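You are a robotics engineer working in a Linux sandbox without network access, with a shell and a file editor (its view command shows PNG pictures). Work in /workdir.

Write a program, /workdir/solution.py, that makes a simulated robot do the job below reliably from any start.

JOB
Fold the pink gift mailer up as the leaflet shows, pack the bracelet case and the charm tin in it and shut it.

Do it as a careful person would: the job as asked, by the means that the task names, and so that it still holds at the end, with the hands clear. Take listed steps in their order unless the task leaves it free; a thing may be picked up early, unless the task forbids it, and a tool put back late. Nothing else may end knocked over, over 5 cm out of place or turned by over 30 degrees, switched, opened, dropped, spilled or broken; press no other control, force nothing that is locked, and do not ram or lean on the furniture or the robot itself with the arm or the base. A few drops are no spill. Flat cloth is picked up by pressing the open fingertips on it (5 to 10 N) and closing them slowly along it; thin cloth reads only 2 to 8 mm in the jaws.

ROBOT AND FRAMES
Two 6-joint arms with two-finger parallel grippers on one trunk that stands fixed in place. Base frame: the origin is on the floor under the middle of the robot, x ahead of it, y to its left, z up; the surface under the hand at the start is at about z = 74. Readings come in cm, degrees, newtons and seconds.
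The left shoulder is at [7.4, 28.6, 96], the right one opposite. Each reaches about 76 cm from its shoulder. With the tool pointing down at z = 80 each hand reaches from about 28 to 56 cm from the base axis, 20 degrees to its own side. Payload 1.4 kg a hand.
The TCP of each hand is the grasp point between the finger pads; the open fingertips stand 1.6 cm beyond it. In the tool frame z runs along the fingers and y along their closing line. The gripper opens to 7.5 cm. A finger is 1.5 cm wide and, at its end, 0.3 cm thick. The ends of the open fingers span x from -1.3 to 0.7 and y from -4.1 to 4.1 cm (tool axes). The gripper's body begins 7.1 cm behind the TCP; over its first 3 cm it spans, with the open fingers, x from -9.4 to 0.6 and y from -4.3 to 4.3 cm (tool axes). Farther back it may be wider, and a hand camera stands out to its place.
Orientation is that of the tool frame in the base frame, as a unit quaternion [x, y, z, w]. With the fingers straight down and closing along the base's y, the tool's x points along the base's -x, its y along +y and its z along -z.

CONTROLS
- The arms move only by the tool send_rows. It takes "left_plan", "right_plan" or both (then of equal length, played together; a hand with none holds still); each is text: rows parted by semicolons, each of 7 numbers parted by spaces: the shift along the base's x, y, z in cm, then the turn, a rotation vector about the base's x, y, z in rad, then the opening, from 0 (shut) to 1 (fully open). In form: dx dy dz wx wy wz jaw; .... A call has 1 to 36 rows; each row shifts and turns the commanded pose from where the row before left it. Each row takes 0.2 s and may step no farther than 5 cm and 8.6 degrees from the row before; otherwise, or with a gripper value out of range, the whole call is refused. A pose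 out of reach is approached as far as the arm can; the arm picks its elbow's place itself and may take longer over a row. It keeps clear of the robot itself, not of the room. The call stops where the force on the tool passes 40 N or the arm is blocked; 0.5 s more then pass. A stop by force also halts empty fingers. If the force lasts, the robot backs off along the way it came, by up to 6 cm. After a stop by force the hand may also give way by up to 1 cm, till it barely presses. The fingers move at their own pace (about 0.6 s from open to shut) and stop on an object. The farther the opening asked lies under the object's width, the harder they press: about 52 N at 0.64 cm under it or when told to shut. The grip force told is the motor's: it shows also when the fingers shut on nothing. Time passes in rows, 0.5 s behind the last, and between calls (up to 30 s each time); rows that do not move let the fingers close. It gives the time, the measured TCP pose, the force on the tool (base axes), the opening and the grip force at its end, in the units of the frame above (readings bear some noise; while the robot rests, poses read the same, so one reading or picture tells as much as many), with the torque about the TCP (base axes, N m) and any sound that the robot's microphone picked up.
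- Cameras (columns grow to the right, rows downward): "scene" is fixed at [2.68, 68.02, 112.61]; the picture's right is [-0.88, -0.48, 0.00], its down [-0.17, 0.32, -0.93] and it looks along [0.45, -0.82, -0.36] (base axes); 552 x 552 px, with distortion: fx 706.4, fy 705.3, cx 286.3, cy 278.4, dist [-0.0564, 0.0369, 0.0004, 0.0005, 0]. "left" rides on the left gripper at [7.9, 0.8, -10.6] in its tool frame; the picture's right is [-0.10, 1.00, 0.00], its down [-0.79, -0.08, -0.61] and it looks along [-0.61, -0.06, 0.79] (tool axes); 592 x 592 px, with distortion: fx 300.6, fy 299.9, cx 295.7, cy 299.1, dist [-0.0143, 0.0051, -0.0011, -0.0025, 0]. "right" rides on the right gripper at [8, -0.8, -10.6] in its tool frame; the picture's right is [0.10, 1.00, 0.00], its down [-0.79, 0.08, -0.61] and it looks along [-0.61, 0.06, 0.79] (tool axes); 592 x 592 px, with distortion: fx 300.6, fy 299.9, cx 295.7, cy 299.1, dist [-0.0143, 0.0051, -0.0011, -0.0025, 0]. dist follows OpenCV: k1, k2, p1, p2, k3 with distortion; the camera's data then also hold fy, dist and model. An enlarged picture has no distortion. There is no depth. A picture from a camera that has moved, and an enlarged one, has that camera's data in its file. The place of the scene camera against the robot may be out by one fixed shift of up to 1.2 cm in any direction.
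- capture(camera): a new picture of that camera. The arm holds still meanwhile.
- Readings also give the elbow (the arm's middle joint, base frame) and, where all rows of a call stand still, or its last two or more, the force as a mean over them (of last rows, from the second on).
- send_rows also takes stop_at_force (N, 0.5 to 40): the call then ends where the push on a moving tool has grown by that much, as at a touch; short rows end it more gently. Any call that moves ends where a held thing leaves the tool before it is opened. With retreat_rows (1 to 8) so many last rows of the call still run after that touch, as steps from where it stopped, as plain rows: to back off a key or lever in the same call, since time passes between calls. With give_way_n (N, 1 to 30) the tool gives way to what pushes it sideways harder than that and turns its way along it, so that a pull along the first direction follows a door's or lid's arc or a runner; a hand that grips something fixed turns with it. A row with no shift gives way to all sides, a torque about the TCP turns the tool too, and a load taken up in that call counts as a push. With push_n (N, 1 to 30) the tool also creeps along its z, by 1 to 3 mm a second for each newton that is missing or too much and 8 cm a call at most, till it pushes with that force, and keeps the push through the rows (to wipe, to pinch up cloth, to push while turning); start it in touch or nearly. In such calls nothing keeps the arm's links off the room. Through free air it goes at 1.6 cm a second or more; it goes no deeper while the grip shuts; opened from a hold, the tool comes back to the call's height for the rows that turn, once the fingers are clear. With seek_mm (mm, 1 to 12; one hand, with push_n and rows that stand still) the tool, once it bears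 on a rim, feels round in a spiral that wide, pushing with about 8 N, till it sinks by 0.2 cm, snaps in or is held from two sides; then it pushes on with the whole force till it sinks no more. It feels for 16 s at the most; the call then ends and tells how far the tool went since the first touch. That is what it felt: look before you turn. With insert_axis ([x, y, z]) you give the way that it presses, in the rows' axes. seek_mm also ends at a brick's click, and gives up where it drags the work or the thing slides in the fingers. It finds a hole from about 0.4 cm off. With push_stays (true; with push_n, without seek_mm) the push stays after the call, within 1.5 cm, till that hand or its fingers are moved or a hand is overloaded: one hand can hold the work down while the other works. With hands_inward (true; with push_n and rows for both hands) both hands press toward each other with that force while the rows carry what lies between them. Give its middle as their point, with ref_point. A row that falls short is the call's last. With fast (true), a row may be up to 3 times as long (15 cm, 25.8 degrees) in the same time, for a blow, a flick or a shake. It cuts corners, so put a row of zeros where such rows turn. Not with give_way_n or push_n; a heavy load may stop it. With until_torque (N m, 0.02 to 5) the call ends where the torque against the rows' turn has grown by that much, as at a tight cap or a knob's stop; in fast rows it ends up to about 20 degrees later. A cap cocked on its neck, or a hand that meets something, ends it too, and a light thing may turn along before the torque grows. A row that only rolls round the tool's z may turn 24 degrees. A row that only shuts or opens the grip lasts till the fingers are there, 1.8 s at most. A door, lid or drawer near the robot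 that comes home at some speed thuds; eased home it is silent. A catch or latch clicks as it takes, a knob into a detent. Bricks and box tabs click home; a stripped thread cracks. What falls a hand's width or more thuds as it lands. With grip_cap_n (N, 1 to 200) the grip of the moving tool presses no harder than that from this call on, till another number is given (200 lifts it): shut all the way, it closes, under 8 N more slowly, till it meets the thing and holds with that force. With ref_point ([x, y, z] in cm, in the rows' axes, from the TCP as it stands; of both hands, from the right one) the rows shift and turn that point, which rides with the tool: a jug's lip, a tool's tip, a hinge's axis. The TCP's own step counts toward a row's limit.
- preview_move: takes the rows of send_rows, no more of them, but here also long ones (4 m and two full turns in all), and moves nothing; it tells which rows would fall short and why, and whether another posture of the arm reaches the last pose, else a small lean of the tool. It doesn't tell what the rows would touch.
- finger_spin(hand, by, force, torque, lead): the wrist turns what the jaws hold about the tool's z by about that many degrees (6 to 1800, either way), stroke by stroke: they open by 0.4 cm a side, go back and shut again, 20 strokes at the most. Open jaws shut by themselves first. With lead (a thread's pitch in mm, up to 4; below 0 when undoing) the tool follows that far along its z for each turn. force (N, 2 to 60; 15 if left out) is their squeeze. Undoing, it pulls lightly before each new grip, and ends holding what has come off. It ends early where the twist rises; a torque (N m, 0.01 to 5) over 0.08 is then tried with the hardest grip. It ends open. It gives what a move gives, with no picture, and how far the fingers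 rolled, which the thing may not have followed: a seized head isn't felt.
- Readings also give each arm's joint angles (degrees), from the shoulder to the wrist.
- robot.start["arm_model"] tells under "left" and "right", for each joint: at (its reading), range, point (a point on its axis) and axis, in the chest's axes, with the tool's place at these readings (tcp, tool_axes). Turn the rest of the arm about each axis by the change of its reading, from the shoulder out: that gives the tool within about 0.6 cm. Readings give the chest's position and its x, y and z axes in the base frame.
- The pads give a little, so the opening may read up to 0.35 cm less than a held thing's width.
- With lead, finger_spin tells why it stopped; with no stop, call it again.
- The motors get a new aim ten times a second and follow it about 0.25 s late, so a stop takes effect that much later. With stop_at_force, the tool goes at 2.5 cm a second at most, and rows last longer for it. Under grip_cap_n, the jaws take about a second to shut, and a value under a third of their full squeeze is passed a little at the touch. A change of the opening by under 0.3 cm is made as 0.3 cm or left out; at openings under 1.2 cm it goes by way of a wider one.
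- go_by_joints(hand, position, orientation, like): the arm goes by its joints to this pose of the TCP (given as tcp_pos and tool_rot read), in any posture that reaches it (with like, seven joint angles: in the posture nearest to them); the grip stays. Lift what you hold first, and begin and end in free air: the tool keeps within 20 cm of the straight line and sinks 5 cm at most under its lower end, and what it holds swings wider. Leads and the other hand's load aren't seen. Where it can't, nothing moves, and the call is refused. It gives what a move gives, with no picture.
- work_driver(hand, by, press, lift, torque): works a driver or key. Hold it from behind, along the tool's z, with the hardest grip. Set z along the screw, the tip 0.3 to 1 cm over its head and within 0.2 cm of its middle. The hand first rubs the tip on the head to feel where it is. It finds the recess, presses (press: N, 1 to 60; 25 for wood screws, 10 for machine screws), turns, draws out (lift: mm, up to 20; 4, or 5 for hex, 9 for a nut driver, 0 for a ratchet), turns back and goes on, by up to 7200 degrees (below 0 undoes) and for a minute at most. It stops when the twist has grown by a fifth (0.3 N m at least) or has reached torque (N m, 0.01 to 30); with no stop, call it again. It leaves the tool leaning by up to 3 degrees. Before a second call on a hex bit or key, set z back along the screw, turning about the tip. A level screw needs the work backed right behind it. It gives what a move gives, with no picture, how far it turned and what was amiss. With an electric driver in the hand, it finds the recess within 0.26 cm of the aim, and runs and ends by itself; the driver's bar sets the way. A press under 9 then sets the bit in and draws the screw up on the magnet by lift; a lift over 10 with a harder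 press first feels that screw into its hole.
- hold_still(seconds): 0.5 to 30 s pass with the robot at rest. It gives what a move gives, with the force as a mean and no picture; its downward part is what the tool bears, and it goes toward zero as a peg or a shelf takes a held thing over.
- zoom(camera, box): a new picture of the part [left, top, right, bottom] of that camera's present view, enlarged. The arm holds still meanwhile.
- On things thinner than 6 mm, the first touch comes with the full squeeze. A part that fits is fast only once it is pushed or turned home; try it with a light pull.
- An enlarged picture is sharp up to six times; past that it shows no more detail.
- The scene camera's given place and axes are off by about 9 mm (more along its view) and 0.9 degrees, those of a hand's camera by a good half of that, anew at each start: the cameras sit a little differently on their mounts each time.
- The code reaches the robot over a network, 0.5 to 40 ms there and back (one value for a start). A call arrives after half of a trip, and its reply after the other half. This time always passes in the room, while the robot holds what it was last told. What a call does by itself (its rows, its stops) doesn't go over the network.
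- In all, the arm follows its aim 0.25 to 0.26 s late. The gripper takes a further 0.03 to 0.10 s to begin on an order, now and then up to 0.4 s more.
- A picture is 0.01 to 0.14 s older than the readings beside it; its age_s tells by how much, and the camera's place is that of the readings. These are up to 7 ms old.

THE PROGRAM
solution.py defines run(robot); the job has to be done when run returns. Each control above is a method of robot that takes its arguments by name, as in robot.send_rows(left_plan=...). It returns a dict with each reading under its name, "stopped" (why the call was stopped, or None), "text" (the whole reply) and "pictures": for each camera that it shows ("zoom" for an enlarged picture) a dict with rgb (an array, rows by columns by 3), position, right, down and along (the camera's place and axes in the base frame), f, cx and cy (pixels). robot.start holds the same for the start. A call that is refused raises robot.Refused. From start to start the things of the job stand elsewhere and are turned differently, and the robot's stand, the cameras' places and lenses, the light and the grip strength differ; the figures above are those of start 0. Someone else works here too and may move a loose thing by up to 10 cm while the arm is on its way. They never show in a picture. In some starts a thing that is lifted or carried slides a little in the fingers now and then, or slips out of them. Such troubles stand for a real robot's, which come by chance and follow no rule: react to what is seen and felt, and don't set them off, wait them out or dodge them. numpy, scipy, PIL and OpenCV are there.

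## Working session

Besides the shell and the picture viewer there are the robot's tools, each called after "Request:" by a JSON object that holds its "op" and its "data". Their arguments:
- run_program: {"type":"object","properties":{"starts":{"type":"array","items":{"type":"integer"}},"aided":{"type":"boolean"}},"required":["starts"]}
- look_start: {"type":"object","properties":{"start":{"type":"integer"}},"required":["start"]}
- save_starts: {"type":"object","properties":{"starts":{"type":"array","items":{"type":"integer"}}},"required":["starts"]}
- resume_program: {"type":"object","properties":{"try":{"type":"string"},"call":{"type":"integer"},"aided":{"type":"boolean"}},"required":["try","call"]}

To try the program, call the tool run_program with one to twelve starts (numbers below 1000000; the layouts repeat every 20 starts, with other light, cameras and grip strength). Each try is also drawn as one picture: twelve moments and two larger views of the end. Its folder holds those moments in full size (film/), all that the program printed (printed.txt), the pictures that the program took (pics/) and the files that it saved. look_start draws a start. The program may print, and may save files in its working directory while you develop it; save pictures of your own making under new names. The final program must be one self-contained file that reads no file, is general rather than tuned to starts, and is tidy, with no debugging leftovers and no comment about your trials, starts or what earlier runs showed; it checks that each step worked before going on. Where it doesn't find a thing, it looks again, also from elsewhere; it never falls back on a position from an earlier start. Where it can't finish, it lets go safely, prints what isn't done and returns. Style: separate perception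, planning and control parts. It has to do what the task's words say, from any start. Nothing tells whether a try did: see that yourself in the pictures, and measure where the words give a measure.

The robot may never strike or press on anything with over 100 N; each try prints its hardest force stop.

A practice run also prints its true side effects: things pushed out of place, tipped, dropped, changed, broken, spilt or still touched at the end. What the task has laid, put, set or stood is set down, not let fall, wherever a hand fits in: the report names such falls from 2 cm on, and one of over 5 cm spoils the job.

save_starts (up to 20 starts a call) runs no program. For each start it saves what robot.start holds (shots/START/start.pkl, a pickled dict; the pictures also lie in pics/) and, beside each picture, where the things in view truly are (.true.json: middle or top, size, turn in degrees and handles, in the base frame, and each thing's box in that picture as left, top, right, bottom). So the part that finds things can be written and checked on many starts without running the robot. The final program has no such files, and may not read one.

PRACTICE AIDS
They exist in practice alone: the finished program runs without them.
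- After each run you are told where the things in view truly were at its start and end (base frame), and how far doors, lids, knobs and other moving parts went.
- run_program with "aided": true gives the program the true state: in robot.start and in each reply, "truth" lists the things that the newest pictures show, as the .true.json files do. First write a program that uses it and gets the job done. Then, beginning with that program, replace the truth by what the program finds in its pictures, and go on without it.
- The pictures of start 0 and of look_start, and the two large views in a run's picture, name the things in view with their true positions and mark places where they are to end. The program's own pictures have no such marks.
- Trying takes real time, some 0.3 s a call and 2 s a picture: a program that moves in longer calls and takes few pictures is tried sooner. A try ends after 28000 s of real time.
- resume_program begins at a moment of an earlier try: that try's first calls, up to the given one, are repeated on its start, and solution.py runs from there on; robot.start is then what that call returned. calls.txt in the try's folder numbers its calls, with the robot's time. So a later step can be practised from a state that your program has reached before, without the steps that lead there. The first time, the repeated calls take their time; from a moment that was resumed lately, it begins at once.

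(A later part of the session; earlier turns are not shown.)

```bash
cd /workdir; cat src/a_head.py src/b_geometry.py
```

```text
"""Fold a roll-end gift mailer with two arms, pack two things in it and shut it.

Parts: geometry (mailer and arm models), perception (one estimate of the arms'
errors and the mailer's state, fed by pictures), control (moves in true
coordinates) and planning (the folding steps).  Units: cm and degrees.
"""
import cv2
import numpy as np
from scipy.ndimage import map_coordinates
from scipy.spatial.transform import Rotation

HANDS = ("left", "right")
TABLE = 74.0
EX, EY, EZ = np.eye(3)


class Trouble(Exception):
    """A step cannot be carried out or did not work."""


# =============================================================================
# Geometry
# =============================================================================

def vec(*values):
    return np.array(values, float)


def unit(v):
    return v / (np.linalg.norm(v, axis=-1, keepdims=True) + 1e-12)


def turn(axis, degrees):
    """Rotation matrix about a unit axis."""
    return cv2.Rodrigues(np.asarray(axis, float) * np.radians(degrees))[0]


def turn_vector(rotation):
    """Rotation vector of a matrix, in radians."""
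    return Rotation.from_matrix(rotation).as_rotvec()


def sin(degrees):
    return np.sin(np.radians(degrees))


def cos(degrees):
    return np.cos(np.radians(degrees))


def wrap(degrees, period=360.0):
    return (degrees + period / 2) % period - period / 2


def frame(rotation=None, position=(0, 0, 0)):
    out = np.eye(4)
    if rotation is not None:
        out[:3, :3] = rotation
    out[:3, 3] = position
    return out


def small_frame(shift, degrees, about=np.zeros(3)):
    """A shift and a turn (rotation vector in degrees) about a point."""
    rotation = turn(degrees, 1.0)
    return frame(rotation, about + shift - rotation @ about)


def invert(pose):
    return frame(pose[:3, :3].T, -pose[:3, :3].T @ pose[:3, 3])


def carry(pose, points):
    return np.asarray(points, float) @ pose[:3, :3].T + pose[:3, 3]


def square_up(matrix):
    u, _, vt = np.linalg.svd(matrix)
    return u @ vt


# ---- The mailer --------------------------------------------------------------
# Mailer axes: origin in the middle of the floor panel's thickness, x toward the
# far side wall, y toward the front wall, z up.  Outlines are those of the flat blank.

CARD = 0.3
SIDE_X, END_Y, WALL, EAR_Y = 8.65, 7.65, 5.72, 7.33
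ROLL_Y, INNER_Y, INNER_END = 13.35, 14.02, 19.49
LID_Y, FLAP_Y, FLAP_END, WING_X = -13.37, -27.67, -32.45, 8.2


def both_halves(half):
    return half + [(-x, y) for x, y in reversed(half)]


class Panel:
    def __init__(self, parent, pivot, axis, outline, holes=()):
        self.parent = parent
        self.pivot = vec(*pivot, 0)
        self.axis = np.asarray(axis, float)
        points = np.array(outline, np.float32)
        self.outline = points if cv2.contourArea(points, True) > 0 else points[::-1].copy()
        self.holes = [np.array(h, np.float32) for h in holes]


def make_panels():
    slot = [(3.05, 6.73), (3.05, 7.16), (6.65, 7.16), (6.65, 6.73)]
    panels = {
        "floor": Panel(None, (0, 0), EX, both_halves([(SIDE_X, -END_Y), (SIDE_X, END_Y)]),
                       [slot, [(-x, y) for x, y in reversed(slot)]]),
        "front": Panel("floor", (0, END_Y), EX, both_halves([(8.75, END_Y), (8.75, ROLL_Y)])),
        "roll": Panel("front", (0, ROLL_Y), EX, both_halves([(8.45, ROLL_Y), (8.45, INNER_Y)])),
        "inner": Panel("roll", (0, INNER_Y), EX, both_halves(
            [(8.45, INNER_Y), (8.2, INNER_END), (6.55, INNER_END), (6.45, 19.79),
             (3.15, 19.79), (3.05, INNER_END)])),
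        "back": Panel("floor", (0, -END_Y), -EX, both_halves([(SIDE_X, LID_Y), (SIDE_X, -END_Y)])),
        "lid": Panel("back", (0, LID_Y), -EX, both_halves([(WING_X, FLAP_Y), (WING_X, LID_Y)])),
        "flap": Panel("lid", (0, FLAP_Y), -EX, both_halves([(6.57, FLAP_END), (7.68, FLAP_Y)])),
    }
    ear = [(8.97, EAR_Y), (14.2, EAR_Y), (14.2, 11.3), (13.1, 13.25), (8.97, 13.25)]
    wing = [(WING_X, -26.93), (13.1, -24.97), (13.1, -19.25), (12.2, -17.45), (11.2, -15.95),
            (10.2, -14.8), (9.2, -14.12), (WING_X, -13.9)]
    for name, s in (("far", 1), ("near", -1)):
        side = [(SIDE_X, -EAR_Y), (14.38, -EAR_Y), (14.38, EAR_Y), (SIDE_X, EAR_Y)]
        panels[name + " side"] = Panel("floor", (s * SIDE_X, 0), -s * EY, [(s * x, y) for x, y in side])
        for end, e in (("front", 1), ("back", -1)):
            panels[f"{name} {end} ear"] = Panel(name + " side", (0, e * EAR_Y), e * EX,
                                                [(s * x, e * y) for x, y in ear])
        panels[name + " wing"] = Panel("lid", (s * WING_X, 0), -s * EY, [(s * x, y) for x, y in wing])
    return panels


PANELS = make_panels()
HINGES = [name for name in PANELS if name != "floor"]
SIDES = {1: "far", -1: "near"}


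def hinge_chain(name):
    """The hinges between the floor and a panel."""
    return [] if name == "floor" else hinge_chain(PANELS[name].parent) + [name]


def panel_frames(floor, angles):
    """For each panel, the pose that takes flat-blank points to their folded place."""
    frames = {"floor": floor}
    for name in HINGES:
        panel = PANELS[name]
        frames[name] = frames[panel.parent] @ small_frame(0.0, panel.axis * angles[name], panel.pivot)
    return frames


# ---- The arms ----------------------------------------------------------------

JOINTS = [0, 1, 3, 4, 5, 6]
FINGERS_DOWN = np.diag([-1.0, 1.0, -1.0])
TIP = vec(0.15, 0, 1.6)


class Arm:
    """Kinematics of one arm as its motors read it."""

    def __init__(self, model, chest):
        self.rest = np.array(model["at"], float)[JOINTS]
        self.limits = np.array(model["range"], float)[JOINTS]
        self.points = np.array(model["point"], float)[JOINTS] + chest
        self.axes = unit(np.array(model["axis"], float)[JOINTS])
        self.tool = frame(square_up(np.array(model["tool_axes"]).T), np.array(model["tcp"]) + chest)

    def chain(self, joints):
        """The tool's pose, and a point on and the direction of each joint's axis."""
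        pose, points, axes = np.eye(4), [], []
        for point, axis, change in zip(self.points, self.axes, joints - self.rest):
            points.append(carry(pose, point))
            axes.append(pose[:3, :3] @ axis)
            pose = pose @ small_frame(0.0, axis * change, point)
        return pose @ self.tool, np.array(points), np.array(axes)

    def solve(self, goal, seed, margin=1.5):
        """Joint angles for a tool pose, and by how much they miss it."""
        joints = np.array(seed, float)
        for _ in range(40):
            pose, points, axes = self.chain(joints)
            miss = np.r_[goal[:3, 3] - pose[:3, 3], 15 * turn_vector(goal[:3, :3] @ pose[:3, :3].T)]
            if np.linalg.norm(miss) < 0.01:
                break
            jacobian = np.vstack([np.cross(axes, pose[:3, 3] - points).T, 15 * axes.T])
            step = np.degrees(jacobian.T @ np.linalg.solve(jacobian @ jacobian.T + 0.5 * np.eye(6), miss))
            step *= min(1.0, 25 / np.abs(step).max())
            moved = np.clip(joints + step, self.limits[:, 0] + margin, self.limits[:, 1] - margin)
            if np.abs(moved - joints).max() < 0.002:
                break
            joints = moved
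        return joints, np.linalg.norm(miss)

    def gravity(self, joints):
        """Rough torque of the links' weight on each joint, N m."""
        pose, points, axes = self.chain(joints)
        centres = [(points[1] + points[2]) / 2, (points[2] + points[3]) / 2, points[4],
                   0.7 * points[5] + 0.3 * pose[:3, 3]]
        torque = np.zeros(6)
        for centre, mass, last in zip(centres, (1.5, 1.0, 0.7, 0.9), (2, 3, 4, 6)):
            torque[:last] += (np.cross(centre - points[:last], -0.0981 * mass * EZ) * axes[:last]).sum(1)
        return torque
```

```bash
cd /workdir; cat src/c_perception.py src/d_control.py
```

```text
# =============================================================================
# Perception
# =============================================================================

class Picture:
    """A camera picture with its lens and the pose that the readings give it."""

    def __init__(self, data, camera, joints=None, tool=None):
        self.rgb = data["rgb"]
        self.camera, self.joints, self.tool = camera, joints, tool
        self.focal = vec(data["f"], data.get("fy", data["f"]))
        self.centre = vec(data["cx"], data["cy"])
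        self.dist = np.array(data.get("dist", np.zeros(5)), float)
        self.pose = frame(square_up(np.array([data["right"], data["down"], data["along"]]).T),
                          data["position"])
        self.size = vec(self.rgb.shape[1], self.rgb.shape[0])

    def project(self, pose, points):
        local = carry(invert(pose), points)
        flat = local[..., :2] / np.maximum(local[..., 2:], 0.5)
        x, y = np.clip(flat[..., 0], -2, 2), np.clip(flat[..., 1], -2, 2)
        k1, k2, p1, p2, k3 = self.dist
        r = x * x + y * y
        gain = 1 + r * (k1 + r * (k2 + r * k3))
        bent = np.stack([x * gain + 2 * p1 * x * y + p2 * (r + 2 * x * x),
                         y * gain + p1 * (r + 2 * y * y) + 2 * p2 * x * y], -1)
        return np.where(local[..., 2:] > 0.5, bent * self.focal + self.centre, -1e4)

    def rays(self, pose, pixels):
        lens = np.array([[self.focal[0], 0, self.centre[0]], [0, self.focal[1], self.centre[1]], [0, 0, 1]])
        flat = cv2.undistortPoints(np.array(pixels, float).reshape(-1, 1, 2), lens, self.dist)[:, 0]
        return np.c_[flat, np.ones(len(flat))] @ pose[:3, :3].T

    def on_plane(self, pose, pixels, height):
        rays = self.rays(pose, pixels)
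        return pose[:3, 3] + rays * ((height - pose[2, 3]) / np.minimum(rays[:, 2:], -1e-3))

    def inside(self, pixels, border=0):
        return ((pixels >= border) & (pixels <= self.size - 1 - border)).all(-1)


def sample(image, pixels):
    return map_coordinates(image, [pixels[..., 1], pixels[..., 0]], order=1, mode="nearest")


def pinkness(rgb):
    rgb = rgb.astype(np.float32)
    return rgb[..., 0] + rgb[..., 2] - 2 * rgb[..., 1]


FINGER_MARK = vec(0.6, 0.1, 1.37)


def find_fingertip(picture, near):
    """The pixel of the dark fingertip that reaches up to about this pixel."""
    scale = picture.focal[0] / 300
    corner = np.maximum(near - scale * vec(36, 32), 0).astype(int)
    end = (near + scale * vec(36, 48)).astype(int)
    grey = picture.rgb[corner[1]:end[1], corner[0]:end[0]].max(2).astype(np.float32)
    grey = cv2.GaussianBlur(grey, (0, 0), 0.4 * scale)
    dark, light = np.percentile(grey[-int(10 * scale):], 15), np.percentile(grey[:int(14 * scale)], 30)
    count, labels, stats, _ = cv2.connectedComponentsWithStats((grey < (dark + light) / 2).astype(np.uint8))
    rooted = [i for i in range(1, count) if stats[i, 1] + stats[i, 3] == len(grey) and stats[i, 1] > 0]
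    if not rooted or light - dark < 35:
        return None
    rows, columns = np.nonzero(labels == max(rooted, key=lambda i: stats[i, 4]))
    top = rows < rows.min() + 5 * scale
    if np.ptp(columns[top]) > 14 * scale:
        return None
    return corner + vec(columns[top].mean(), rows[top].mean())


def edge_samples(spacing=0.4):
    """Points along the cut edges of each panel, with their outward normals."""
    names, points, normals = [], [], []
    for name, panel in PANELS.items():
        others = [p.outline for n, p in PANELS.items() if n != name]
        for ring in [panel.outline] + panel.holes:
            for a, b in zip(ring, np.roll(ring, -1, 0)):
                length = np.linalg.norm(b - a)
                along = (b - a) / length
                normal = vec(along[1], -along[0])
                for s in np.arange(0.3, length - 0.25, spacing):
                    point = a + along * s
                    beyond = tuple(float(v) for v in point + 0.06 * normal)
                    if all(cv2.pointPolygonTest(o, beyond, False) < 0 for o in others):
                        names.append(name)
                        points.append(vec(*point, 0))
                        normals.append(vec(*normal, 0))
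    return np.array(names), np.array(points), np.array(normals)


EDGE_PANEL, EDGE_POINT, EDGE_NORMAL = edge_samples()
FINGER_HULL = np.array([(0.75, -0.1, 1.7), (-0.5, -0.1, 1.7), (0.75, 0.4, 1.7), (-0.5, 0.4, 1.7),
                        (0.8, 3.4, -7.1), (0.8, -0.1, -7.1), (-9.4, 3.4, -7.1), (-9.4, -0.1, -7.1)])


class Estimate:
    """Gaussian belief over the arms' errors, the mailer's pose and its hinge angles."""

    ARM_SPREAD = np.r_[[0.5, 0.7, 1.0, 2.5, 2.5, 2.5],      # joint offsets
                       [0.0, 0.04, 0.06, 0.35, 0.35, 0.3],   # sag per N m
                       [0.9, 0.9, 0.5, 0.6, 0.6, 0.5],       # place of the shoulder
                       [0.45, 0.45, 0.45, 0.4, 0.4, 0.4]]    # place of the camera
    ARM_MEAN = np.r_[np.zeros(6), [0.0, 0.04, 0.03, 0.6, 0.8, 0.3], np.zeros(12)]
    ARM = {"left": slice(0, 24), "right": slice(24, 48)}
    SCENE, POSE, ANGLES, JITTER = slice(48, 54), slice(54, 60), slice(60, 74), slice(74, 80)

    def __init__(self, arms):
        self.arms = arms
        self.mean = np.r_[self.ARM_MEAN, self.ARM_MEAN, np.zeros(6),
                          [0, 0, TABLE + CARD / 2, 0, 0, 0], np.zeros(14 + 6)]
        spread = np.r_[self.ARM_SPREAD, self.ARM_SPREAD, [1.0, 1.0, 1.0, 0.8, 0.8, 0.8],
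                       [5, 5, 0.001, 0.01, 0.01, 10], np.full(14, 0.1), np.ones(6)]
        self.cov = np.diag(spread ** 2 + 1e-8)

    # ---- what the belief says

    @property
    def floor(self):
        x, y, z, roll, pitch, yaw = self.mean[self.POSE]
        return frame(turn(vec(roll, pitch, 0), 1.0) @ turn(EZ, yaw), (x, y, z))

    @property
    def angles(self):
        return dict(zip(HINGES, self.mean[self.ANGLES]))

    def frames(self):
        return panel_frames(self.floor, self.angles)

    def index(self, hinge):
        return self.ANGLES.start + HINGES.index(hinge)

    def spread(self, hinge):
        return np.sqrt(self.cov[self.index(hinge), self.index(hinge)])

    def arm_errors(self, hand, joints, errors=None):
        """The joints' offsets and the shoulder's displacement at these joint angles."""
        errors = self.mean[self.ARM[hand]] if errors is None else errors
        arm = self.arms[hand]
        return (errors[:6] + errors[6:12] * arm.gravity(joints),
                small_frame(errors[12:15], errors[15:18], arm.points[0]))

    def correction(self, hand, joints, errors=None):
        """Takes a pose that rides on the hand from where it is read to where it is."""
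        offsets, shoulder = self.arm_errors(hand, joints, errors)
        arm = self.arms[hand]
        return shoulder @ arm.chain(joints + offsets)[0] @ invert(arm.chain(joints)[0])

    def camera(self, picture, state=None):
        state = self.mean if state is None else state
        if picture.camera == "scene":
            return picture.pose @ small_frame(state[self.SCENE][:3], state[self.SCENE][3:])
        errors, jitter = state[self.ARM[picture.camera]], state[self.JITTER]
        return (self.correction(picture.camera, picture.joints, errors) @ picture.tool
                @ small_frame(jitter[:3], jitter[3:], vec(-4.3, 0, -12))
                @ self.mounted(picture, errors))

    @staticmethod
    def mounted(picture, errors):
        """The camera's pose in its tool's frame."""
        return invert(picture.tool) @ picture.pose @ small_frame(errors[18:21], errors[21:24])

    # ---- changing it

    def reset(self, index, value, spread):
        self.mean[index] = value
        self.cov[index, :] = self.cov[:, index] = 0
        self.cov[index, index] = spread ** 2

    def expect(self, hinge, angle, spread):
        self.reset(self.index(hinge), angle, spread)

    def loosen(self, shift, yaw):
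        """The mailer may have slid by about this much."""
        for offset, spread in ((0, shift), (1, shift), (5, yaw)):
            self.cov[self.POSE.start + offset, self.POSE.start + offset] += spread ** 2

    def see_fingertips(self, picture, opening):
        """Ties the camera's mount to the fingertips that it shows."""
        part = self.ARM[picture.camera]
        marks = np.array([FINGER_MARK * (1, s, 1) + (0, s * opening / 2, 0) for s in (1, -1)])
        found = [find_fingertip(picture, p) for p in picture.project(self.mounted(picture, self.mean[part]), marks)]
        if any(f is None for f in found):
            return False

        def pixels(state):
            return picture.project(self.mounted(picture, state[part]), marks).ravel()

        state = self.mean.copy()
        for _ in range(4):
            slope = np.array([(pixels(state + 1e-3 * e) - pixels(state)) / 1e-3 for e in np.eye(len(state))]).T
            miss = np.ravel(found) - pixels(state) + slope @ (state - self.mean)
            variance = slope @ self.cov @ slope.T + np.eye(4) * (0.4 * picture.focal[0] / 300) ** 2
            gain = self.cov @ slope.T @ np.linalg.inv(variance)
            state = self.mean + gain @ miss
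        if miss @ np.linalg.solve(variance, miss) > 25:
            return False
        self.mean, self.cov = state, self.cov - gain @ slope @ self.cov
        return True

    def camera_slopes(self, picture):
        """How the camera shifts and turns (base axes, cm and rad) with each number of the state."""
        base = self.camera(picture)
        slopes = np.zeros((6, len(self.mean)))
        parts = [self.SCENE] if picture.camera == "scene" else [self.ARM[picture.camera], self.JITTER]
        for i in np.r_[tuple(parts)]:
            state = self.mean.copy()
            state[i] += 1e-3
            moved = self.camera(picture, state)
            slopes[:, i] = np.r_[moved[:3, 3] - base[:3, 3], turn_vector(moved[:3, :3] @ base[:3, :3].T)] / 1e-3
        return slopes

    def edge_slopes(self, picture, camera, camera_slopes, frames, names, points, normals):
        """How far each edge point moves along its picture normal with each number of the state."""
        pixels = picture.project(camera, points)
        pull = np.stack([((picture.project(camera, points + 1e-3 * e) - pixels) * normals).sum(1) / 1e-3
                         for e in np.eye(3)], 1)
        slopes = -np.c_[pull, np.cross(points - camera[:3, 3], pull)] @ camera_slopes
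        slopes[:, self.POSE] = np.c_[pull, np.radians(np.cross(points - frames["floor"][:3, 3], pull))]
        for hinge in HINGES:
            rides = np.isin(names, [n for n in HINGES if hinge in hinge_chain(n)])
            pivot, axis = carry(frames[hinge], PANELS[hinge].pivot), frames[hinge][:3, :3] @ PANELS[hinge].axis
            slopes[rides, self.index(hinge)] = np.radians(np.cross(points[rides] - pivot, pull[rides]) @ axis)
        return slopes

    def see_flat(self, picture, opening):
        for i, spread in zip(np.r_[self.JITTER], [0.04] * 3 + [0.15] * 3):
            self.reset(i, 0.0, spread)
        prior, information = self.mean.copy(), np.linalg.inv(self.cov)
        image = cv2.GaussianBlur(pinkness(picture.rgb), (0, 0), 0.7)
        mask = np.zeros(image.shape, np.uint8)
        mount = self.mounted(picture, self.mean[self.ARM[picture.camera]])
        for s in (1, -1):
            hull = picture.project(mount, FINGER_HULL * (1, s, 1) + (0, s * opening / 2, 0))
            cv2.fillConvexPoly(mask, cv2.convexHull(hull.astype(np.int32)), 1)
        mask[420:] = 1
        mask = cv2.dilate(mask, np.ones((9, 9))).astype(np.float32)
        camera_slopes = self.camera_slopes(picture)
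        cov = self.cov
        outer = np.array([n != "floor" and not (8.5 < abs(p[0]) < 9.1 and abs(p[1]) < 13.4)
                          for n, p in zip(EDGE_PANEL, EDGE_POINT)])
        for reach in (40, 40, 30, 20, 12, 8, 5, 4, 3, 3):
            camera, frames = self.camera(picture), self.frames()
            points = carry(frames["floor"], EDGE_POINT + EZ * CARD / 2)
            out = EDGE_NORMAL @ frames["floor"][:3, :3].T
            pixels = picture.project(camera, points)
            along = unit(picture.project(camera, points + 0.05 * np.cross(EZ, out)) - pixels)
            normals = along[:, ::-1] * (1, -1)
            normals *= np.sign(((picture.project(camera, points + 0.05 * out) - pixels) * normals).sum(1))[:, None]
            steps = np.arange(-reach - 1, reach + 1.1, 0.5)
            profile = sample(image, pixels[:, None] + steps[None, :, None] * normals[:, None])
            drop = profile[:, :-2] - profile[:, 2:]
            best = np.clip(drop.argmax(1), 1, drop.shape[1] - 2)
            a, b, c = (drop[np.arange(len(best)), best + k] for k in (-1, 0, 1))
            offset = steps[best + 1] + 0.5 * np.clip(0.5 * (a - c) / (a - 2 * b + c - 1e-6), -1, 1)
            good = (picture.inside(pixels, 4) & (b > 12) & (np.abs(offset) < reach) & (sample(mask, pixels) < 0.5)
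                    & (sample(mask, pixels + offset[:, None] * normals) < 0.5) & (outer | (reach < 4)))
            slopes = self.edge_slopes(picture, camera, camera_slopes, frames, EDGE_PANEL, points, normals)
            start, scale = self.mean.copy(), max(reach / 4, 0.6)
            for _ in range(4):
                miss = offset - slopes @ (self.mean - start)
                weight = 0.2 * good / (scale ** 2 + miss ** 2)
                cov = np.linalg.inv(information + slopes.T @ (slopes * weight[:, None]))
                self.mean = self.mean + cov @ (slopes.T @ (weight * miss) - information @ (self.mean - prior))
        self.cov = cov
        return int((good & (np.abs(miss) < 1.2)).sum()), int(good.sum())


# =============================================================================
# Control
# =============================================================================

JAW = 7.5


def blend(a, b, share, ref):
    """A pose between two poses, such that the tool point ref moves in a straight line."""
    rotation = cv2.Rodrigues(share * turn_vector(b[:3, :3] @ a[:3, :3].T))[0] @ a[:3, :3]
    point = (1 - share) * carry(a, ref) + share * carry(b, ref)
    return frame(rotation, point - rotation @ ref)


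class Control:
    """Moves the hands to true poses, by way of the estimate of the arms' errors."""

    def __init__(self, robot):
        self.robot = robot
        self.reading = robot.start
        chest = np.array(robot.start["chest position"], float)
        self.arms = {h: Arm(robot.start["arm_model"][h], chest) for h in HANDS}
        self.estimate = Estimate(self.arms)
        self.sent = {h: self.read_pose(h) for h in HANDS}
        self.aimed = {h: self.joints(h) for h in HANDS}
        self.jaw = {h: min(1.0, round(self.opening(h) / JAW, 2)) for h in HANDS}

    def read_pose(self, hand):
        return frame(Rotation.from_quat(self.reading[hand + "_tool_rot"]).as_matrix(),
                     self.reading[hand + "_tcp_pos"])

    def joints(self, hand):
        return np.array(self.reading[hand + "_joint angles"], float)[JOINTS]

    def opening(self, hand):
        return self.reading[hand + "_grip_width"]

    def force(self, hand):
        return np.array(self.reading.get(hand + "_mean force", self.reading[hand + "_force"]), float)

    def pose(self, hand):
        """Where the tool truly is."""
        return self.estimate.correction(hand, self.joints(hand)) @ self.read_pose(hand)

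    def aim(self, hand):
        """Where the tool is told to be."""
        return self.estimate.correction(hand, self.aimed[hand]) @ self.sent[hand]

    def joints_for(self, hand, pose, seed):
        """The joint readings at which the tool truly has this pose, and the miss."""
        for _ in range(3):
            offsets, shoulder = self.estimate.arm_errors(hand, seed)
            goal = invert(shoulder) @ pose
            true, _ = self.arms[hand].solve(goal, seed + offsets, margin=-8)
            seed, change = true - offsets, np.abs(true - offsets - seed).max()
            if change < 4:
                break
        limits = self.arms[hand].limits
        joints = np.clip(seed, limits[:, 0] + 1.5, limits[:, 1] - 1.5)
        reached = self.arms[hand].chain(joints + offsets)[0]
        miss = np.r_[goal[:3, 3] - reached[:3, 3], 15 * turn_vector(goal[:3, :3] @ reached[:3, :3].T)]
        return joints, np.linalg.norm(miss)

    def rows(self, hand, poses, step, ref=TIP):
        """Joint readings, row by row, along straight lines through true poses."""
        out, last, joints = [], self.aim(hand), self.aimed[hand]
        for pose in poses:
            way = np.linalg.norm(carry(pose, ref) - carry(last, ref))
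            angle = np.degrees(np.linalg.norm(turn_vector(pose[:3, :3] @ last[:3, :3].T)))
            count = int(np.ceil(max(way / step, angle / min(7.5, 2 + 3 * step), 1e-6)))
            for k in range(1, count + 1):
                joints, miss = self.joints_for(hand, blend(last, pose, k / count, ref), joints)
                if miss > 0.3:
                    raise Trouble(f"the {hand} hand cannot reach along its path")
                out.append(joints)
            last = pose
        return out

    def play(self, paths, **options):
        """Sends rows of joint readings for one or both hands; tells why they stopped, if they did."""
        length = max(len(path) for path in paths.values())
        for first in range(0, length, 36):
            plans = {}
            for hand, path in paths.items():
                text = []
                for k in range(first, min(first + 36, length)):
                    self.aimed[hand] = path[min(k, len(path) - 1)]
                    pose, last = self.arms[hand].chain(self.aimed[hand])[0], self.sent[hand]
                    row = [*(pose[:3, 3] - last[:3, 3]), *turn_vector(pose[:3, :3] @ last[:3, :3].T), self.jaw[hand]]
                    text.append(" ".join(f"{v:.5f}" for v in row))
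                    self.sent[hand] = pose
                plans[hand + "_plan"] = "; ".join(text)
            self.reading = self.robot.send_rows(**plans, **options)
            fault = self.reading["stopped"] or next((k for k in self.reading if "out of reach" in k), None)
            if fault:
                for hand in paths:
                    self.sent[hand], self.aimed[hand] = self.read_pose(hand), self.joints(hand)
                return fault
        return None

    def move(self, hand, *poses, step=3.0, jaw=None, rest=0, ref=TIP, **options):
        path = self.rows(hand, poses, step, ref)
        if jaw is not None:
            self.jaw[hand] = jaw
        return self.play({hand: path + path[-1:] * rest}, **options)

    def swing(self, **poses):
        """Takes hands through free air by their joints."""
        paths = {}
        for hand, pose in poses.items():
            start = self.aimed[hand]
            goal, miss = self.joints_for(hand, pose, start)
            if miss > 0.3:
                raise Trouble(f"the {hand} hand cannot reach its place")
            count = int(np.ceil(max((np.abs(goal - start) / (3, 3, 4, 5, 5, 5)).max(), 1)))
            paths[hand] = [start + (goal - start) * k / count for k in range(1, count + 1)]
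        return self.play(paths)

    def grip(self, hand, jaw, rows=5, **options):
        self.jaw[hand] = jaw
        return self.play({hand: [self.aimed[hand]] * rows}, **options)

    def picture(self, camera, box=None):
        if box is None:
            data = self.robot.capture(camera=camera)["pictures"][camera]
        else:
            data = self.robot.zoom(camera=camera, box=[int(v) for v in box])["pictures"]["zoom"]
        if camera == "scene":
            return Picture(data, camera)
        return Picture(data, camera, self.joints(camera), self.read_pose(camera))
```

```bash
cd /workdir; cat dev/harness.py dev/mock.py dev/last.sh dev/mont.py; cat solution.py
```

```text
import sys, glob, pickle, os, time, traceback
import numpy as np
np.set_printoptions(precision=2, suppress=True, linewidth=200)
for f in sorted(glob.glob('/workdir/src/*.py')): exec(compile(open(f).read(), f, 'exec'), globals())
TN={'left side':'far side','right side':'near side','left front ear':'far front ear','right front ear':'near front ear','left back ear':'far back ear','right back ear':'near back ear','front wall':'front','wall top':'roll','inner wall':'inner','back wall':'back','lid':'lid','lid flap':'flap','left lid wing':'far wing','right lid wing':'near wing'}
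SH={'far side':'fS','near side':'nS','far front ear':'fFE','near front ear':'nFE','far back ear':'fBE','near back ear':'nBE','front':'F','roll':'R','inner':'I','back':'B','lid':'L','flap':'Fl','far wing':'fW','near wing':'nW'}
LOG=None
def log(*a):
    global LOG
    if LOG is None: LOG=open('log.txt','w')
    print(*a,file=LOG,flush=True)
class Spy:
    """Wraps the robot: counts calls, keeps the truth, logs sounds."""
    def __init__(s,r): s.r=r; s.start=r.start; s.Refused=r.Refused; s.n=0; s.T={}; s.fresh=set(); s.note(r.start); s.t=0
    def note(s,o):
        s.fresh=set()
        for t in o.get('truth',[]):
            n=t['name'].replace('pink gift mailer ',''); n=TN.get(n,n); s.T[n]=t; s.fresh.add(n)
        s.t=o.get('t',getattr(s,'t',0))
    def __getattr__(s,k):
        f=getattr(s.r,k)
        def g(**kw):
            o=f(**kw); s.n+=1; s.note(o)
            if o.get('stopped'): log('  STOP',s.n,o['stopped'])
            for l in o['text'].split('\n'):
                if any(w in l for w in ('sound','short','heard','click','reach','thud')): log('  TEXT',s.n,l[:260])
            return o
        return g
    def ang(s): return {h:s.T[h]['now'] for h in HINGES if h in s.T}
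    def box(s):
        m=s.T['pink gift mailer']; return np.array(m['centre']),(m['yaw']%360)-180
    def line(s):
        if 'pink gift mailer' not in s.T: return ''
        c,y=s.box(); return 'box %.1f %.1f %.1f y%.0f t%.0f | '%(*c,y,s.T['pink gift mailer']['tilt'])+' '.join('%s=%.0f%s'%(SH[h],a,'' if h in s.fresh else '?') for h,a in s.ang().items() if abs(a)>0.6)
def show(c,tag,*hands):
    out=''
    for h in hands:
        B=invert(c.estimate.floor); p=carry(B@c.pose(h),TIP); a=carry(B@c.aim(h),TIP); out+=' %s tip%s lag%s F%s'%(h[0],p,p-a,(B[:3,:3]@c.force(h)).round(0))
    log('#%d %s'%(c.robot.n,tag),out,c.robot.line())
def checkpoint(obj,c,name):
    """Saves the program's state at the present call, for resume_program."""
    r=c.robot; c.robot=None
    try: pickle.dump(dict(obj=obj,n=r.n,T=r.T),open(f'ck_{name}.pkl','wb'))
    finally: c.robot=r
    log('CHECKPOINT',name,'call',r.n)
def restore(robot,path):
    d=pickle.load(open(path,'rb')); r=Spy(robot); r.n=d['n']; r.T={**d['T'],**r.T}; return d['obj'],r
def tool(at,heading,lean=0,toward=0,ref=TIP):
    R=turn(vec(-sin(toward),cos(toward),0),lean)@turn(EZ,heading)@FINGERS_DOWN
    return frame(R,np.asarray(at,float)-R@ref)
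def calibrate(c):
    e=c.estimate; cen,yaw=c.robot.box()
    e.reset(54,cen[0],0.05); e.reset(55,cen[1],0.05); e.reset(59,yaw,0.3)
    park={h:tool((26,s*38,92),-s*20) for h,s in (('left',1),('right',-1))}
    c.swing(**park)
    for h,s in (('left',1),('right',-1)):
        for k,(at,hd,ln,tw) in enumerate([((4,s*8,12),-s*30,0,0),((-2,s*0,8),-s*95,25,s*90),((8,s*4,6),-s*30,-10,0),((-4,-s*2,6),-s*80,20,180),((2,s*10,6),s*20,15,s*120),((0,s*6,8),-s*90,-15,s*90)]):
            c.move(h,frame(None,e.floor[:3,3])@tool(at,hd,ln,tw),rest=2)
            if k==0: log('tips',e.see_fingertips(c.picture(h,(170,190,430,450)),c.opening(h)))
            log(h,e.see_flat(c.picture(h),c.opening(h)))
        log(e.mean[e.ARM[h]])
        c.move(h,tool(c.pose(h)[:3,3]+(0,0,6),-s*60),park[h],jaw=0.0)
"""Dry run of solution.py on a purely kinematic robot (blank pictures): catches crashes and reach faults."""
import sys,os,pickle,json,runpy
sys.path.insert(0,'/workdir/dev')
from harness import *
class Mock:
    class Refused(Exception): pass
    def __init__(s,i,ck=None):
        s.start=pickle.load(open(f'/workdir/shots/{i}/start.pkl','rb')); T={}
        for c in ['scene','left','right']:
            for t in json.load(open(f'/workdir/shots/{i}/pics/000_{c}.true.json'))['things']: T[t['name']]=t
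        s.start['truth']=list(T.values()); s.cur={k:v for k,v in s.start.items() if k!='pictures'}
        s.arms={h:Arm(s.start['arm_model'][h],np.array(s.start['chest position'])) for h in HANDS}
        s.mount={h:invert(s.pose(h))@Picture(s.start['pictures'][h],h).pose for h in HANDS}
        if ck:
            o=pickle.load(open(ck,'rb'))['obj']; c=getattr(o,'control',o); s.cur={k:v for k,v in c.reading.items() if k not in('pictures','truth')}
        s.cur['text']=''; s.cur['stopped']=None; s.P={h:s.pose(h) for h in HANDS}
    def pose(s,h): return frame(Rotation.from_quat(s.cur[h+'_tool_rot']).as_matrix(),s.cur[h+'_tcp_pos'])
    def send_rows(s,left_plan=None,right_plan=None,**kw):
        s.cur=dict(s.cur)
        for h,pl in (('left',left_plan),('right',right_plan)):
            if not pl: continue
            rows=np.array([[float(v) for v in r.split()] for r in pl.split(';')]); assert len(rows)<=36
            q=np.array(s.cur[h+'_joint angles'])[JOINTS]
            for r in rows:
                assert np.linalg.norm(r[:3])<=5 and np.degrees(np.linalg.norm(r[3:6]))<=8.6 and 0<=r[6]<=1,r
                s.P[h]=frame(cv2.Rodrigues(r[3:6])[0]@s.P[h][:3,:3],s.P[h][:3,3]+r[:3]); q,_=s.arms[h].solve(s.P[h],q,0)
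            s.cur[h+'_tcp_pos']=s.P[h][:3,3].tolist(); s.cur[h+'_tool_rot']=Rotation.from_matrix(s.P[h][:3,:3]).as_quat().tolist()
            s.cur[h+'_joint angles']=np.insert(q,2,0).tolist(); s.cur[h+'_grip_width']=rows[-1,6]*7.5
        s.cur['t']+=0.2*len(rows)+0.5
        return s.cur
    def hold_still(s,seconds): return s.cur
    def capture(s,camera):
        p=dict(s.start['pictures'][camera]); p['rgb']=p['rgb']*0+100
        if camera!='scene':
            T=s.P[camera]@s.mount[camera]; p.update(position=T[:3,3],right=T[:3,0],down=T[:3,1],along=T[:3,2])
        return dict(text='',stopped=None,pictures={camera:p,'zoom':p})
    def zoom(s,camera,box): return s.capture(camera)
if __name__=='__main__':
    os.makedirs('/tmp/mock',exist_ok=True); os.chdir('/tmp/mock')
    runpy.run_path('/workdir/solution.py')['run'](Mock(int(sys.argv[1]),sys.argv[2] if len(sys.argv)>2 else None)); print('mock ok')
#!/bin/bash
cd /workdir; d=$(ls -d runs/* | sort -t/ -k2 -n | tail -1); echo $d; tail -${1:-60} $d/log.txt; tail -8 $d/printed.txt | cut -c1-300
import sys,cv2,numpy as np,glob,os
def mont(files,out='/tmp/a.png',cols=3,size=592):
    ims=[]
    for f in files:
        im=cv2.imread(f); im=cv2.resize(im,(size,int(size*im.shape[0]/im.shape[1])),interpolation=cv2.INTER_AREA if im.shape[1]>size else cv2.INTER_CUBIC)
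        cv2.putText(im,os.path.basename(f)[:-4],(5,18),0,0.55,(0,255,255),2); ims.append(im)
    H=max(i.shape[0] for i in ims)
    ims=[np.vstack([i,np.zeros((H-i.shape[0],size,3),np.uint8)]) for i in ims]
    while len(ims)%cols: ims.append(np.zeros_like(ims[0]))
    cv2.imwrite(out,np.vstack([np.hstack(ims[i:i+cols]) for i in range(0,len(ims),cols)]))
if __name__=='__main__':
    a=sys.argv[1:]; cols=int(a[0]); size=int(a[1]); mont(a[2:],cols=cols,size=size)
import sys,re; sys.path.insert(0,'/workdir/dev')
from harness import *
def probe(c,h,pre,a,b,n=24):
    ps=pre+[a]+[blend(a,b,k/n,TIP) for k in range(1,n+1)]; last=c.sent[h]; rows=[]
    for p in ps:
        rows.append(' '.join('%.4f'%v for v in [*(p[:3,3]-last[:3,3]),*turn_vector(p[:3,:3]@last[:3,:3].T),c.jaw[h]])); last=p
    t=c.robot.r.preview_move(**{h+'_plan':'; '.join(rows)})['text']
    m=re.search(r'\(row (\d+): ([^;]*); short by ([\d.]+)',t)
    if not m: return None,ps[-1],'free'
    k=int(m.group(1))-1
    return k-len(pre),ps[k],m.group(2)
def run(robot):
    c,r=restore(robot,'/workdir/runs/008_start14/ck_cal.pkl'); c.robot=r; e=c.estimate
    rng=np.random.default_rng(1); out=[]
    c.swing(left=tool((26,50,92),0),right=tool((36,-10,88),40))
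    for i in range(150):
        hd=rng.uniform(-50,150); ln=rng.uniform(0,40); tw=rng.uniform(0,360); y=rng.uniform(-15,12); z=rng.choice([74,74,80,86])
        a,b=tool((34,y,z),hd,ln,tw),tool((16,y,z),hd,ln,tw)
        k,p,why=probe(c,'right',[],a,b); out.append(('body',k,p,why,c.read_pose('left'),c.joints('left'),0.0))
    for lp in [tool((38,4,80),-90,20,90),tool((38,4,80),-40),tool((36,2,80),-130,15,45),tool((36,2,80),40,15,90)]:
        c.swing(right=tool((30,-30,88),40)); c.swing(left=lp); c.move('left',lp,rest=2)
        for i in range(60):
            hd=rng.uniform(-50,150); ln=rng.uniform(0,40); tw=rng.uniform(180,360); x=rng.uniform(28,46); z=rng.choice([74,80,80,86,92])
            a,b=tool((x,-18,z),hd,ln,tw),tool((x,6,z),hd,ln,tw)
            k,p,why=probe(c,'right',[],a,b,32); out.append(('hand',k,p,why,c.read_pose('left'),c.joints('left'),0.0))
    pickle.dump((out,c.arms),open('probe.pkl','wb'))
    import collections; log(collections.Counter((o[0],o[3][:40]) for o in out))
```

View /workdir/start0/pics/000_scene.png

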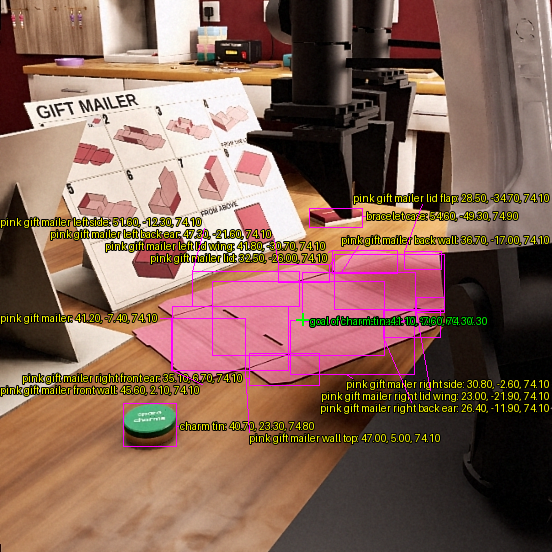

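```bash
cd /workdir; ls pics runs/008_start14 runs/008_start14/pics; cat runs/008_start14/log.txt | tail -40; cat dev/fitclear2.py; python3 -c "
import json
d=json.load(open('shots/14/pics/000_scene.true.json'))
for t in d['things']: print(t)
"
```

```text
pics:

runs/008_start14:
calls.txt
ck_cal.pkl
film
film.png
log.txt
pics
printed.txt
solution.py

runs/008_start14/pics:
000_left.json
000_left.png
000_right.json
000_right.png
000_scene.json
000_scene.png
004_zoom.json
004_zoom.png
005_left.json
005_left.png
007_left.json
007_left.png
010_left.json
010_left.png
012_left.json
012_left.png
015_left.json
015_left.png
017_left.json
017_left.png
021_zoom.json
021_zoom.png
022_right.json
022_right.png
025_right.json
025_right.png
027_right.json
027_right.png
030_right.json
030_right.png
032_right.json
032_right.png
035_right.json
035_right.png
right (122, 123)
right (185, 195)
[-0.07  0.05  0.11  3.62  1.4  -2.99  0.    0.04  0.03  0.7   1.11  0.3   1.52  0.57 -0.45 -0.04 -0.9  -0.07  0.11  0.28  1.25  0.08  0.03 -0.32]
CHECKPOINT cal call 29
#31 above  l tip[-0.01  2.91  1.24] lag[-0.01 -0.1   0.24] F[-0.  0.  2.] box 38.2 3.9 74.1 y-3 t0 | 
#32 z0.4  l tip[0.01 2.86 0.6 ] lag[ 0.01 -0.14  0.2 ] F[-0.  0.  3.] box 38.2 3.9 74.1 y-3 t0 | 
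#33 z0.0  l tip[0.01 2.87 0.22] lag[ 0.01 -0.13  0.22] F[-0.  0.  3.] box 38.2 3.9 74.1 y-3 t0 | 
#34 z-0.4  l tip[-0.02  2.89  0.12] lag[-0.01 -0.11  0.52] F[-2.  1.  8.] box 38.2 3.9 74.1 y-3 t0 | 
#35 z-0.8  l tip[-0.04  2.88  0.07] lag[-0.04 -0.12  0.87] F[-2.  1. 14.] box 38.2 3.9 74.1 y-3 t0 | 
#36 z-1.4  l tip[-0.16  2.97 -0.08] lag[-0.16 -0.03  1.32] F[ 0. -0. 23.] box 38.2 3.9 74.1 y-3 t0 | 
#39 above  l tip[-0.16  3.11  0.99] lag[-0.16  0.11 -0.01] F[-3.  1.  3.] box 38.2 3.9 74.1 y-3 t0 | 
#40 z0.4  l tip[-0.14  3.07  0.47] lag[-0.13  0.07  0.07] F[-2.  1.  3.] box 38.2 3.9 74.1 y-3 t0 | 
#41 z0.0  l tip[-0.22  3.    0.4 ] lag[-0.21 -0.    0.4 ] F[-2.  2. 10.] box 38.2 3.9 74.1 y-3 t0 | 
#42 z-0.4  l tip[-0.27  2.96  0.31] lag[-0.27 -0.04  0.71] F[-3.  4. 18.] box 38.2 3.9 74.1 y-3 t0 | 
#43 z-0.8  l tip[-0.31  2.94  0.2 ] lag[-0.31 -0.06  1.  ] F[-6.  8. 27.] box 38.2 3.9 74.1 y-3 t0 | 
#44 z-1.4  l tip[-0.53  3.02 -0.25] lag[-0.52  0.02  1.15] F[-4.  9. 33.] box 38.2 3.9 74.1 y-3 t0 | 
#47 above  l tip[-10.11   2.86   1.08] lag[-0.11 -0.14  0.08] F[0. 1. 3.] box 38.2 3.8 74.1 y-3 t0 | 
#48 z0.4  l tip[-10.12   2.86   0.47] lag[-0.12 -0.14  0.07] F[1. 0. 3.] box 38.2 3.8 74.1 y-3 t0 | 
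#49 z0.0  l tip[-9.96  3.01  0.32] lag[0.05 0.01 0.32] F[-2.  1.  7.] box 38.2 3.8 74.1 y-3 t0 | 
#50 z-0.4  l tip[-9.69  3.08  0.25] lag[0.31 0.08 0.65] F[-4.  0. 13.] box 38.5 3.9 74.1 y-3 t0 | 
#51 z-0.8  l tip[-9.37  3.13  0.19] lag[0.63 0.13 0.99] F[-6.  1. 17.] box 38.9 3.9 74.1 y-3 t0 | 
#52 z-1.4  l tip[-8.84  3.23  0.11] lag[1.16 0.22 1.51] F[-8. -0. 23.] box 39.4 3.9 74.2 y-3 t0 | 
#56 above  r tip[ 0.04 -3.09  1.31] lag[ 0.04 -0.09  0.31] F[-0. -1.  3.] box 39.4 3.9 74.2 y-3 t0 | 
#57 z0.4  r tip[ 0.09 -3.06  0.67] lag[ 0.09 -0.06  0.27] F[-1. -1.  3.] box 39.4 3.9 74.2 y-3 t0 | 
#58 z0.0  r tip[ 0.08 -3.05  0.28] lag[ 0.08 -0.05  0.28] F[-1. -1.  2.] box 39.4 3.9 74.2 y-3 t0 | 
#59 z-0.4  r tip[ 0.07 -3.09  0.06] lag[ 0.07 -0.09  0.46] F[-1. -0.  6.] box 39.4 3.9 74.1 y-3 t0 | 
#60 z-0.8  r tip[ 0.06 -3.09 -0.02] lag[ 0.06 -0.09  0.78] F[ 1.  1. 10.] box 39.4 3.9 74.1 y-3 t0 | 
#61 z-1.4  r tip[ 0.01 -3.14 -0.14] lag[ 0.02 -0.14  1.26] F[ 2.  2. 18.] box 39.4 3.9 74.1 y-3 t0 | 
#64 above  r tip[ 0.05 -3.17  1.13] lag[ 0.05 -0.17  0.13] F[-1. -0.  3.] box 39.4 3.9 74.1 y-3 t0 | 
#65 z0.4  r tip[ 0.06 -3.1   0.57] lag[ 0.06 -0.1   0.17] F[-1.  0.  3.] box 39.4 3.9 74.1 y-3 t0 | 
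#66 z0.0  r tip[ 0.01 -3.23  0.29] lag[ 0.01 -0.23  0.29] F[-1. -1.  5.] box 39.4 3.9 74.1 y-3 t0 | 
#67 z-0.4  r tip[-0.14 -3.09  0.16] lag[-0.14 -0.09  0.56] F[-3. -4. 14.] box 39.4 3.9 74.1 y-3 t0 | 
#68 z-0.8  r tip[-0.18 -3.11  0.04] lag[-0.18 -0.11  0.84] F[-5. -8. 22.] box 39.4 3.9 74.1 y-3 t0 | 
#69 z-1.4  r tip[-0.31 -3.18 -0.29] lag[-0.3  -0.17  1.11] F[ -4. -10.  31.] box 39.4 3.9 74.1 y-3 t0 | 
#72 above  r tip[-10.21  -3.01   1.17] lag[-0.21 -0.01  0.17] F[-0. -0.  2.] box 39.4 3.9 74.1 y-3 t0 | 
#73 z0.4  r tip[-10.21  -3.     0.5 ] lag[-0.21  0.    0.1 ] F[-0. -0.  3.] box 39.4 3.9 74.1 y-3 t0 | 
#74 z0.0  r tip[-10.16  -3.09   0.19] lag[-0.16 -0.09  0.19] F[-1. -2.  4.] box 39.4 3.9 74.1 y-3 t0 | 
#75 z-0.4  r tip[-10.    -3.12   0.12] lag[ 0.   -0.12  0.52] F[-4. -3. 10.] box 39.6 3.8 74.1 y-3 t0 | 
#76 z-0.8  r tip[-9.8  -3.17  0.07] lag[ 0.2  -0.17  0.87] F[-5. -2. 14.] box 39.8 3.8 74.1 y-3 t0 | 
#77 z-1.4  r tip[-9.47 -3.2  -0.06] lag[ 0.53 -0.19  1.34] F[-7. -0. 19.] box 40.2 3.7 74.1 y-3 t0 | 
from harness import *
from scipy.optimize import least_squares
import collections
out,arms=pickle.load(open('/workdir/runs/010_start14/probe.pkl','rb'))
D=[]
for kind,k,p,why,lp,lq,j in out:
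    if k is None or 'meet' not in why or k<1: continue
    p=p.copy(); p[:3,3]+= vec(0.375,0,0) if kind=='body' else vec(0,-0.375,0)
    q,m=arms['right'].solve(p,arms['right'].rest)
    if m<0.1: D.append(('body' if 'body' in why else 'hand',p,lp,arms['right'].chain(q)[1],arms['left'].chain(lq)[1]))
print(carry(invert(D[0][1]),D[0][3]))
for d in [d for d in D if d[0]=='body'][:400:5]:
    print('J5',d[3][4][[0,2]],'J6',d[3][5][[0,2]],'tcp',d[1][[0,2],3],'cam',carry(d[1],(8,0,-10.6))[[0,2]],'heel',carry(d[1],(-8,0,-8))[[0,2]],'mid',carry(d[1],(-4.3,0,-8))[[0,2]])
{'name': 'pink gift mailer', 'centre': [38.2, 3.9, 74.1], 'size': [17.3, 15.3, 0.3], 'yaw': 177.0, 'tilt': 0, 'foot_top_z': [74.0, 74.3], 'box': [223, 315, 393, 388]}
{'name': 'bracelet case', 'centre': [41.8, -40.7, 74.9], 'size': [8.4, 5.4, 1.8], 'yaw': 24.0, 'tilt': 0, 'foot_top_z': [74.0, 75.8], 'box': [362, 240, 411, 257]}
{'name': 'pink gift mailer inside', 'top': [38.2, 3.7, 74.3], 'size': [14.6, 11.6], 'yaw': 177.0}
{'name': 'charm tin', 'centre': [38.3, 33.7, 74.8], 'size': [5.0, 5.0, 1.7], 'yaw': -66.0, 'tilt': 0, 'foot_top_z': [74.0, 75.7], 'box': [159, 440, 213, 484]}
{'name': 'pink gift mailer wall top', 'centre': [38.8, 17.6, 74.1], 'moves': 'turns', 'axis': [1.0, -0.05, 0.0], 'pivot': [38.8, 17.2, 74.1], 'now': -0.0, 'shut_open': [90.0, 0.0], 'box': [197, 374, 327, 411]}
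{'name': 'pink gift mailer front wall', 'centre': [38.7, 14.4, 74.1], 'moves': 'turns', 'axis': [1.0, -0.05, 0.0], 'pivot': [38.5, 11.5, 74.1], 'now': -0.0, 'shut_open': [90.0, 0.0], 'box': [196, 356, 350, 411]}
{'name': 'pink gift mailer inner wall', 'centre': [38.9, 20.7, 74.1], 'handles': [[39.0, 22.7, 74.1]], 'moves': 'turns', 'axis': [1.0, -0.05, 0.0], 'pivot': [38.8, 17.9, 74.1], 'now': -0.0, 'shut_open': [90.0, 0.0], 'box': [171, 377, 324, 436]}
{'name': 'pink gift mailer right front ear', 'centre': [27.2, 14.6, 74.1], 'handles': [[27.7, 16.9, 74.1]], 'moves': 'turns', 'axis': [1.0, -0.05, 0.0], 'pivot': [26.9, 11.7, 74.1], 'now': -0.0, 'shut_open': [90.0, 0.0], 'box': [332, 386, 395, 420]}
{'name': 'pink gift mailer left front ear', 'centre': [50.1, 13.6, 74.1], 'handles': [[49.1, 15.9, 74.1]], 'moves': 'turns', 'axis': [1.0, -0.05, 0.0], 'pivot': [50.1, 10.6, 74.1], 'now': -0.0, 'shut_open': [90.0, 0.0], 'box': [167, 346, 222, 375]}
{'name': 'pink gift mailer right lid wing', 'centre': [26.8, -16.5, 74.1], 'handles': [[24.9, -17.8, 74.1]], 'moves': 'turns', 'axis': [0.05, 1.0, 0.0], 'pivot': [29.0, -16.3, 74.1], 'now': 0.0, 'shut_open': [90.0, 0.0], 'box': [405, 293, 459, 324]}
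{'name': 'pink gift mailer right side', 'centre': [26.7, 4.4, 74.1], 'moves': 'turns', 'axis': [0.05, 1.0, 0.0], 'pivot': [29.5, 4.3, 74.1], 'now': -0.0, 'shut_open': [90.0, 0.0], 'box': [350, 339, 434, 398]}
{'name': 'pink gift mailer lid', 'centre': [37.2, -16.6, 74.1], 'moves': 'turns', 'axis': [-1.0, 0.05, 0.0], 'pivot': [37.6, -9.5, 74.1], 'now': 0.0, 'shut_open': [90.0, 0.0], 'box': [300, 275, 434, 323]}
{'name': 'pink gift mailer right back ear', 'centre': [26.2, -5.9, 74.1], 'handles': [[26.5, -8.1, 74.1]], 'moves': 'turns', 'axis': [-1.0, 0.05, 0.0], 'pivot': [26.3, -2.9, 74.1], 'now': 0.0, 'shut_open': [90.0, 0.0], 'box': [395, 324, 440, 347]}
{'name': 'pink gift mailer back wall', 'centre': [37.7, -6.7, 74.1], 'moves': 'turns', 'axis': [-1.0, 0.05, 0.0], 'pivot': [37.8, -3.8, 74.1], 'now': -0.0, 'shut_open': [90.0, 0.0], 'box': [280, 302, 407, 339]}
{'name': 'pink gift mailer lid flap', 'centre': [36.8, -26.2, 74.1], 'handles': [[36.7, -27.9, 74.1]], 'moves': 'turns', 'axis': [-1.0, 0.05, 0.0], 'pivot': [36.9, -23.8, 74.1], 'now': 0.0, 'shut_open': [90.0, 0.0], 'box': [341, 268, 431, 291]}
{'name': 'pink gift mailer left side', 'centre': [49.7, 3.3, 74.1], 'moves': 'turns', 'axis': [-0.05, -1.0, 0.0], 'pivot': [46.8, 3.5, 74.1], 'now': -0.0, 'shut_open': [90.0, 0.0], 'box': [188, 309, 279, 356]}
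```

```bash
cd /workdir; ls runs/002_start15/pics runs/003_start7/pics | head -80; cat runs/008_start14/calls.txt | head -5
```

```text
runs/002_start15/pics:
000_left.json
000_left.png
000_right.json
000_right.png
000_scene.json
000_scene.png
001_zoom.json
001_zoom.png
002_zoom.json
002_zoom.png
003_zoom.json
003_zoom.png
004_zoom.json
004_zoom.png
005_zoom.json
005_zoom.png
006_zoom.json
006_zoom.png

runs/003_start7/pics:
000_left.json
000_left.png
000_right.json
000_right.png
000_scene.json
000_scene.png
008_left.json
008_left.png
009_right.json
009_right.png
027_left.json
027_left.png
028_right.json
028_right.png
029_scene.json
029_scene.png
1 3.6 s send_rows
2 6.7 s send_rows
3 6.8 s zoom
4 6.8 s capture
5 9.9 s send_rows
```

```bash
cd /workdir; python3 dev/mont.py 3 600 runs/002_start15/pics/00[1-6]_zoom.png
```

```text
(no output)
```

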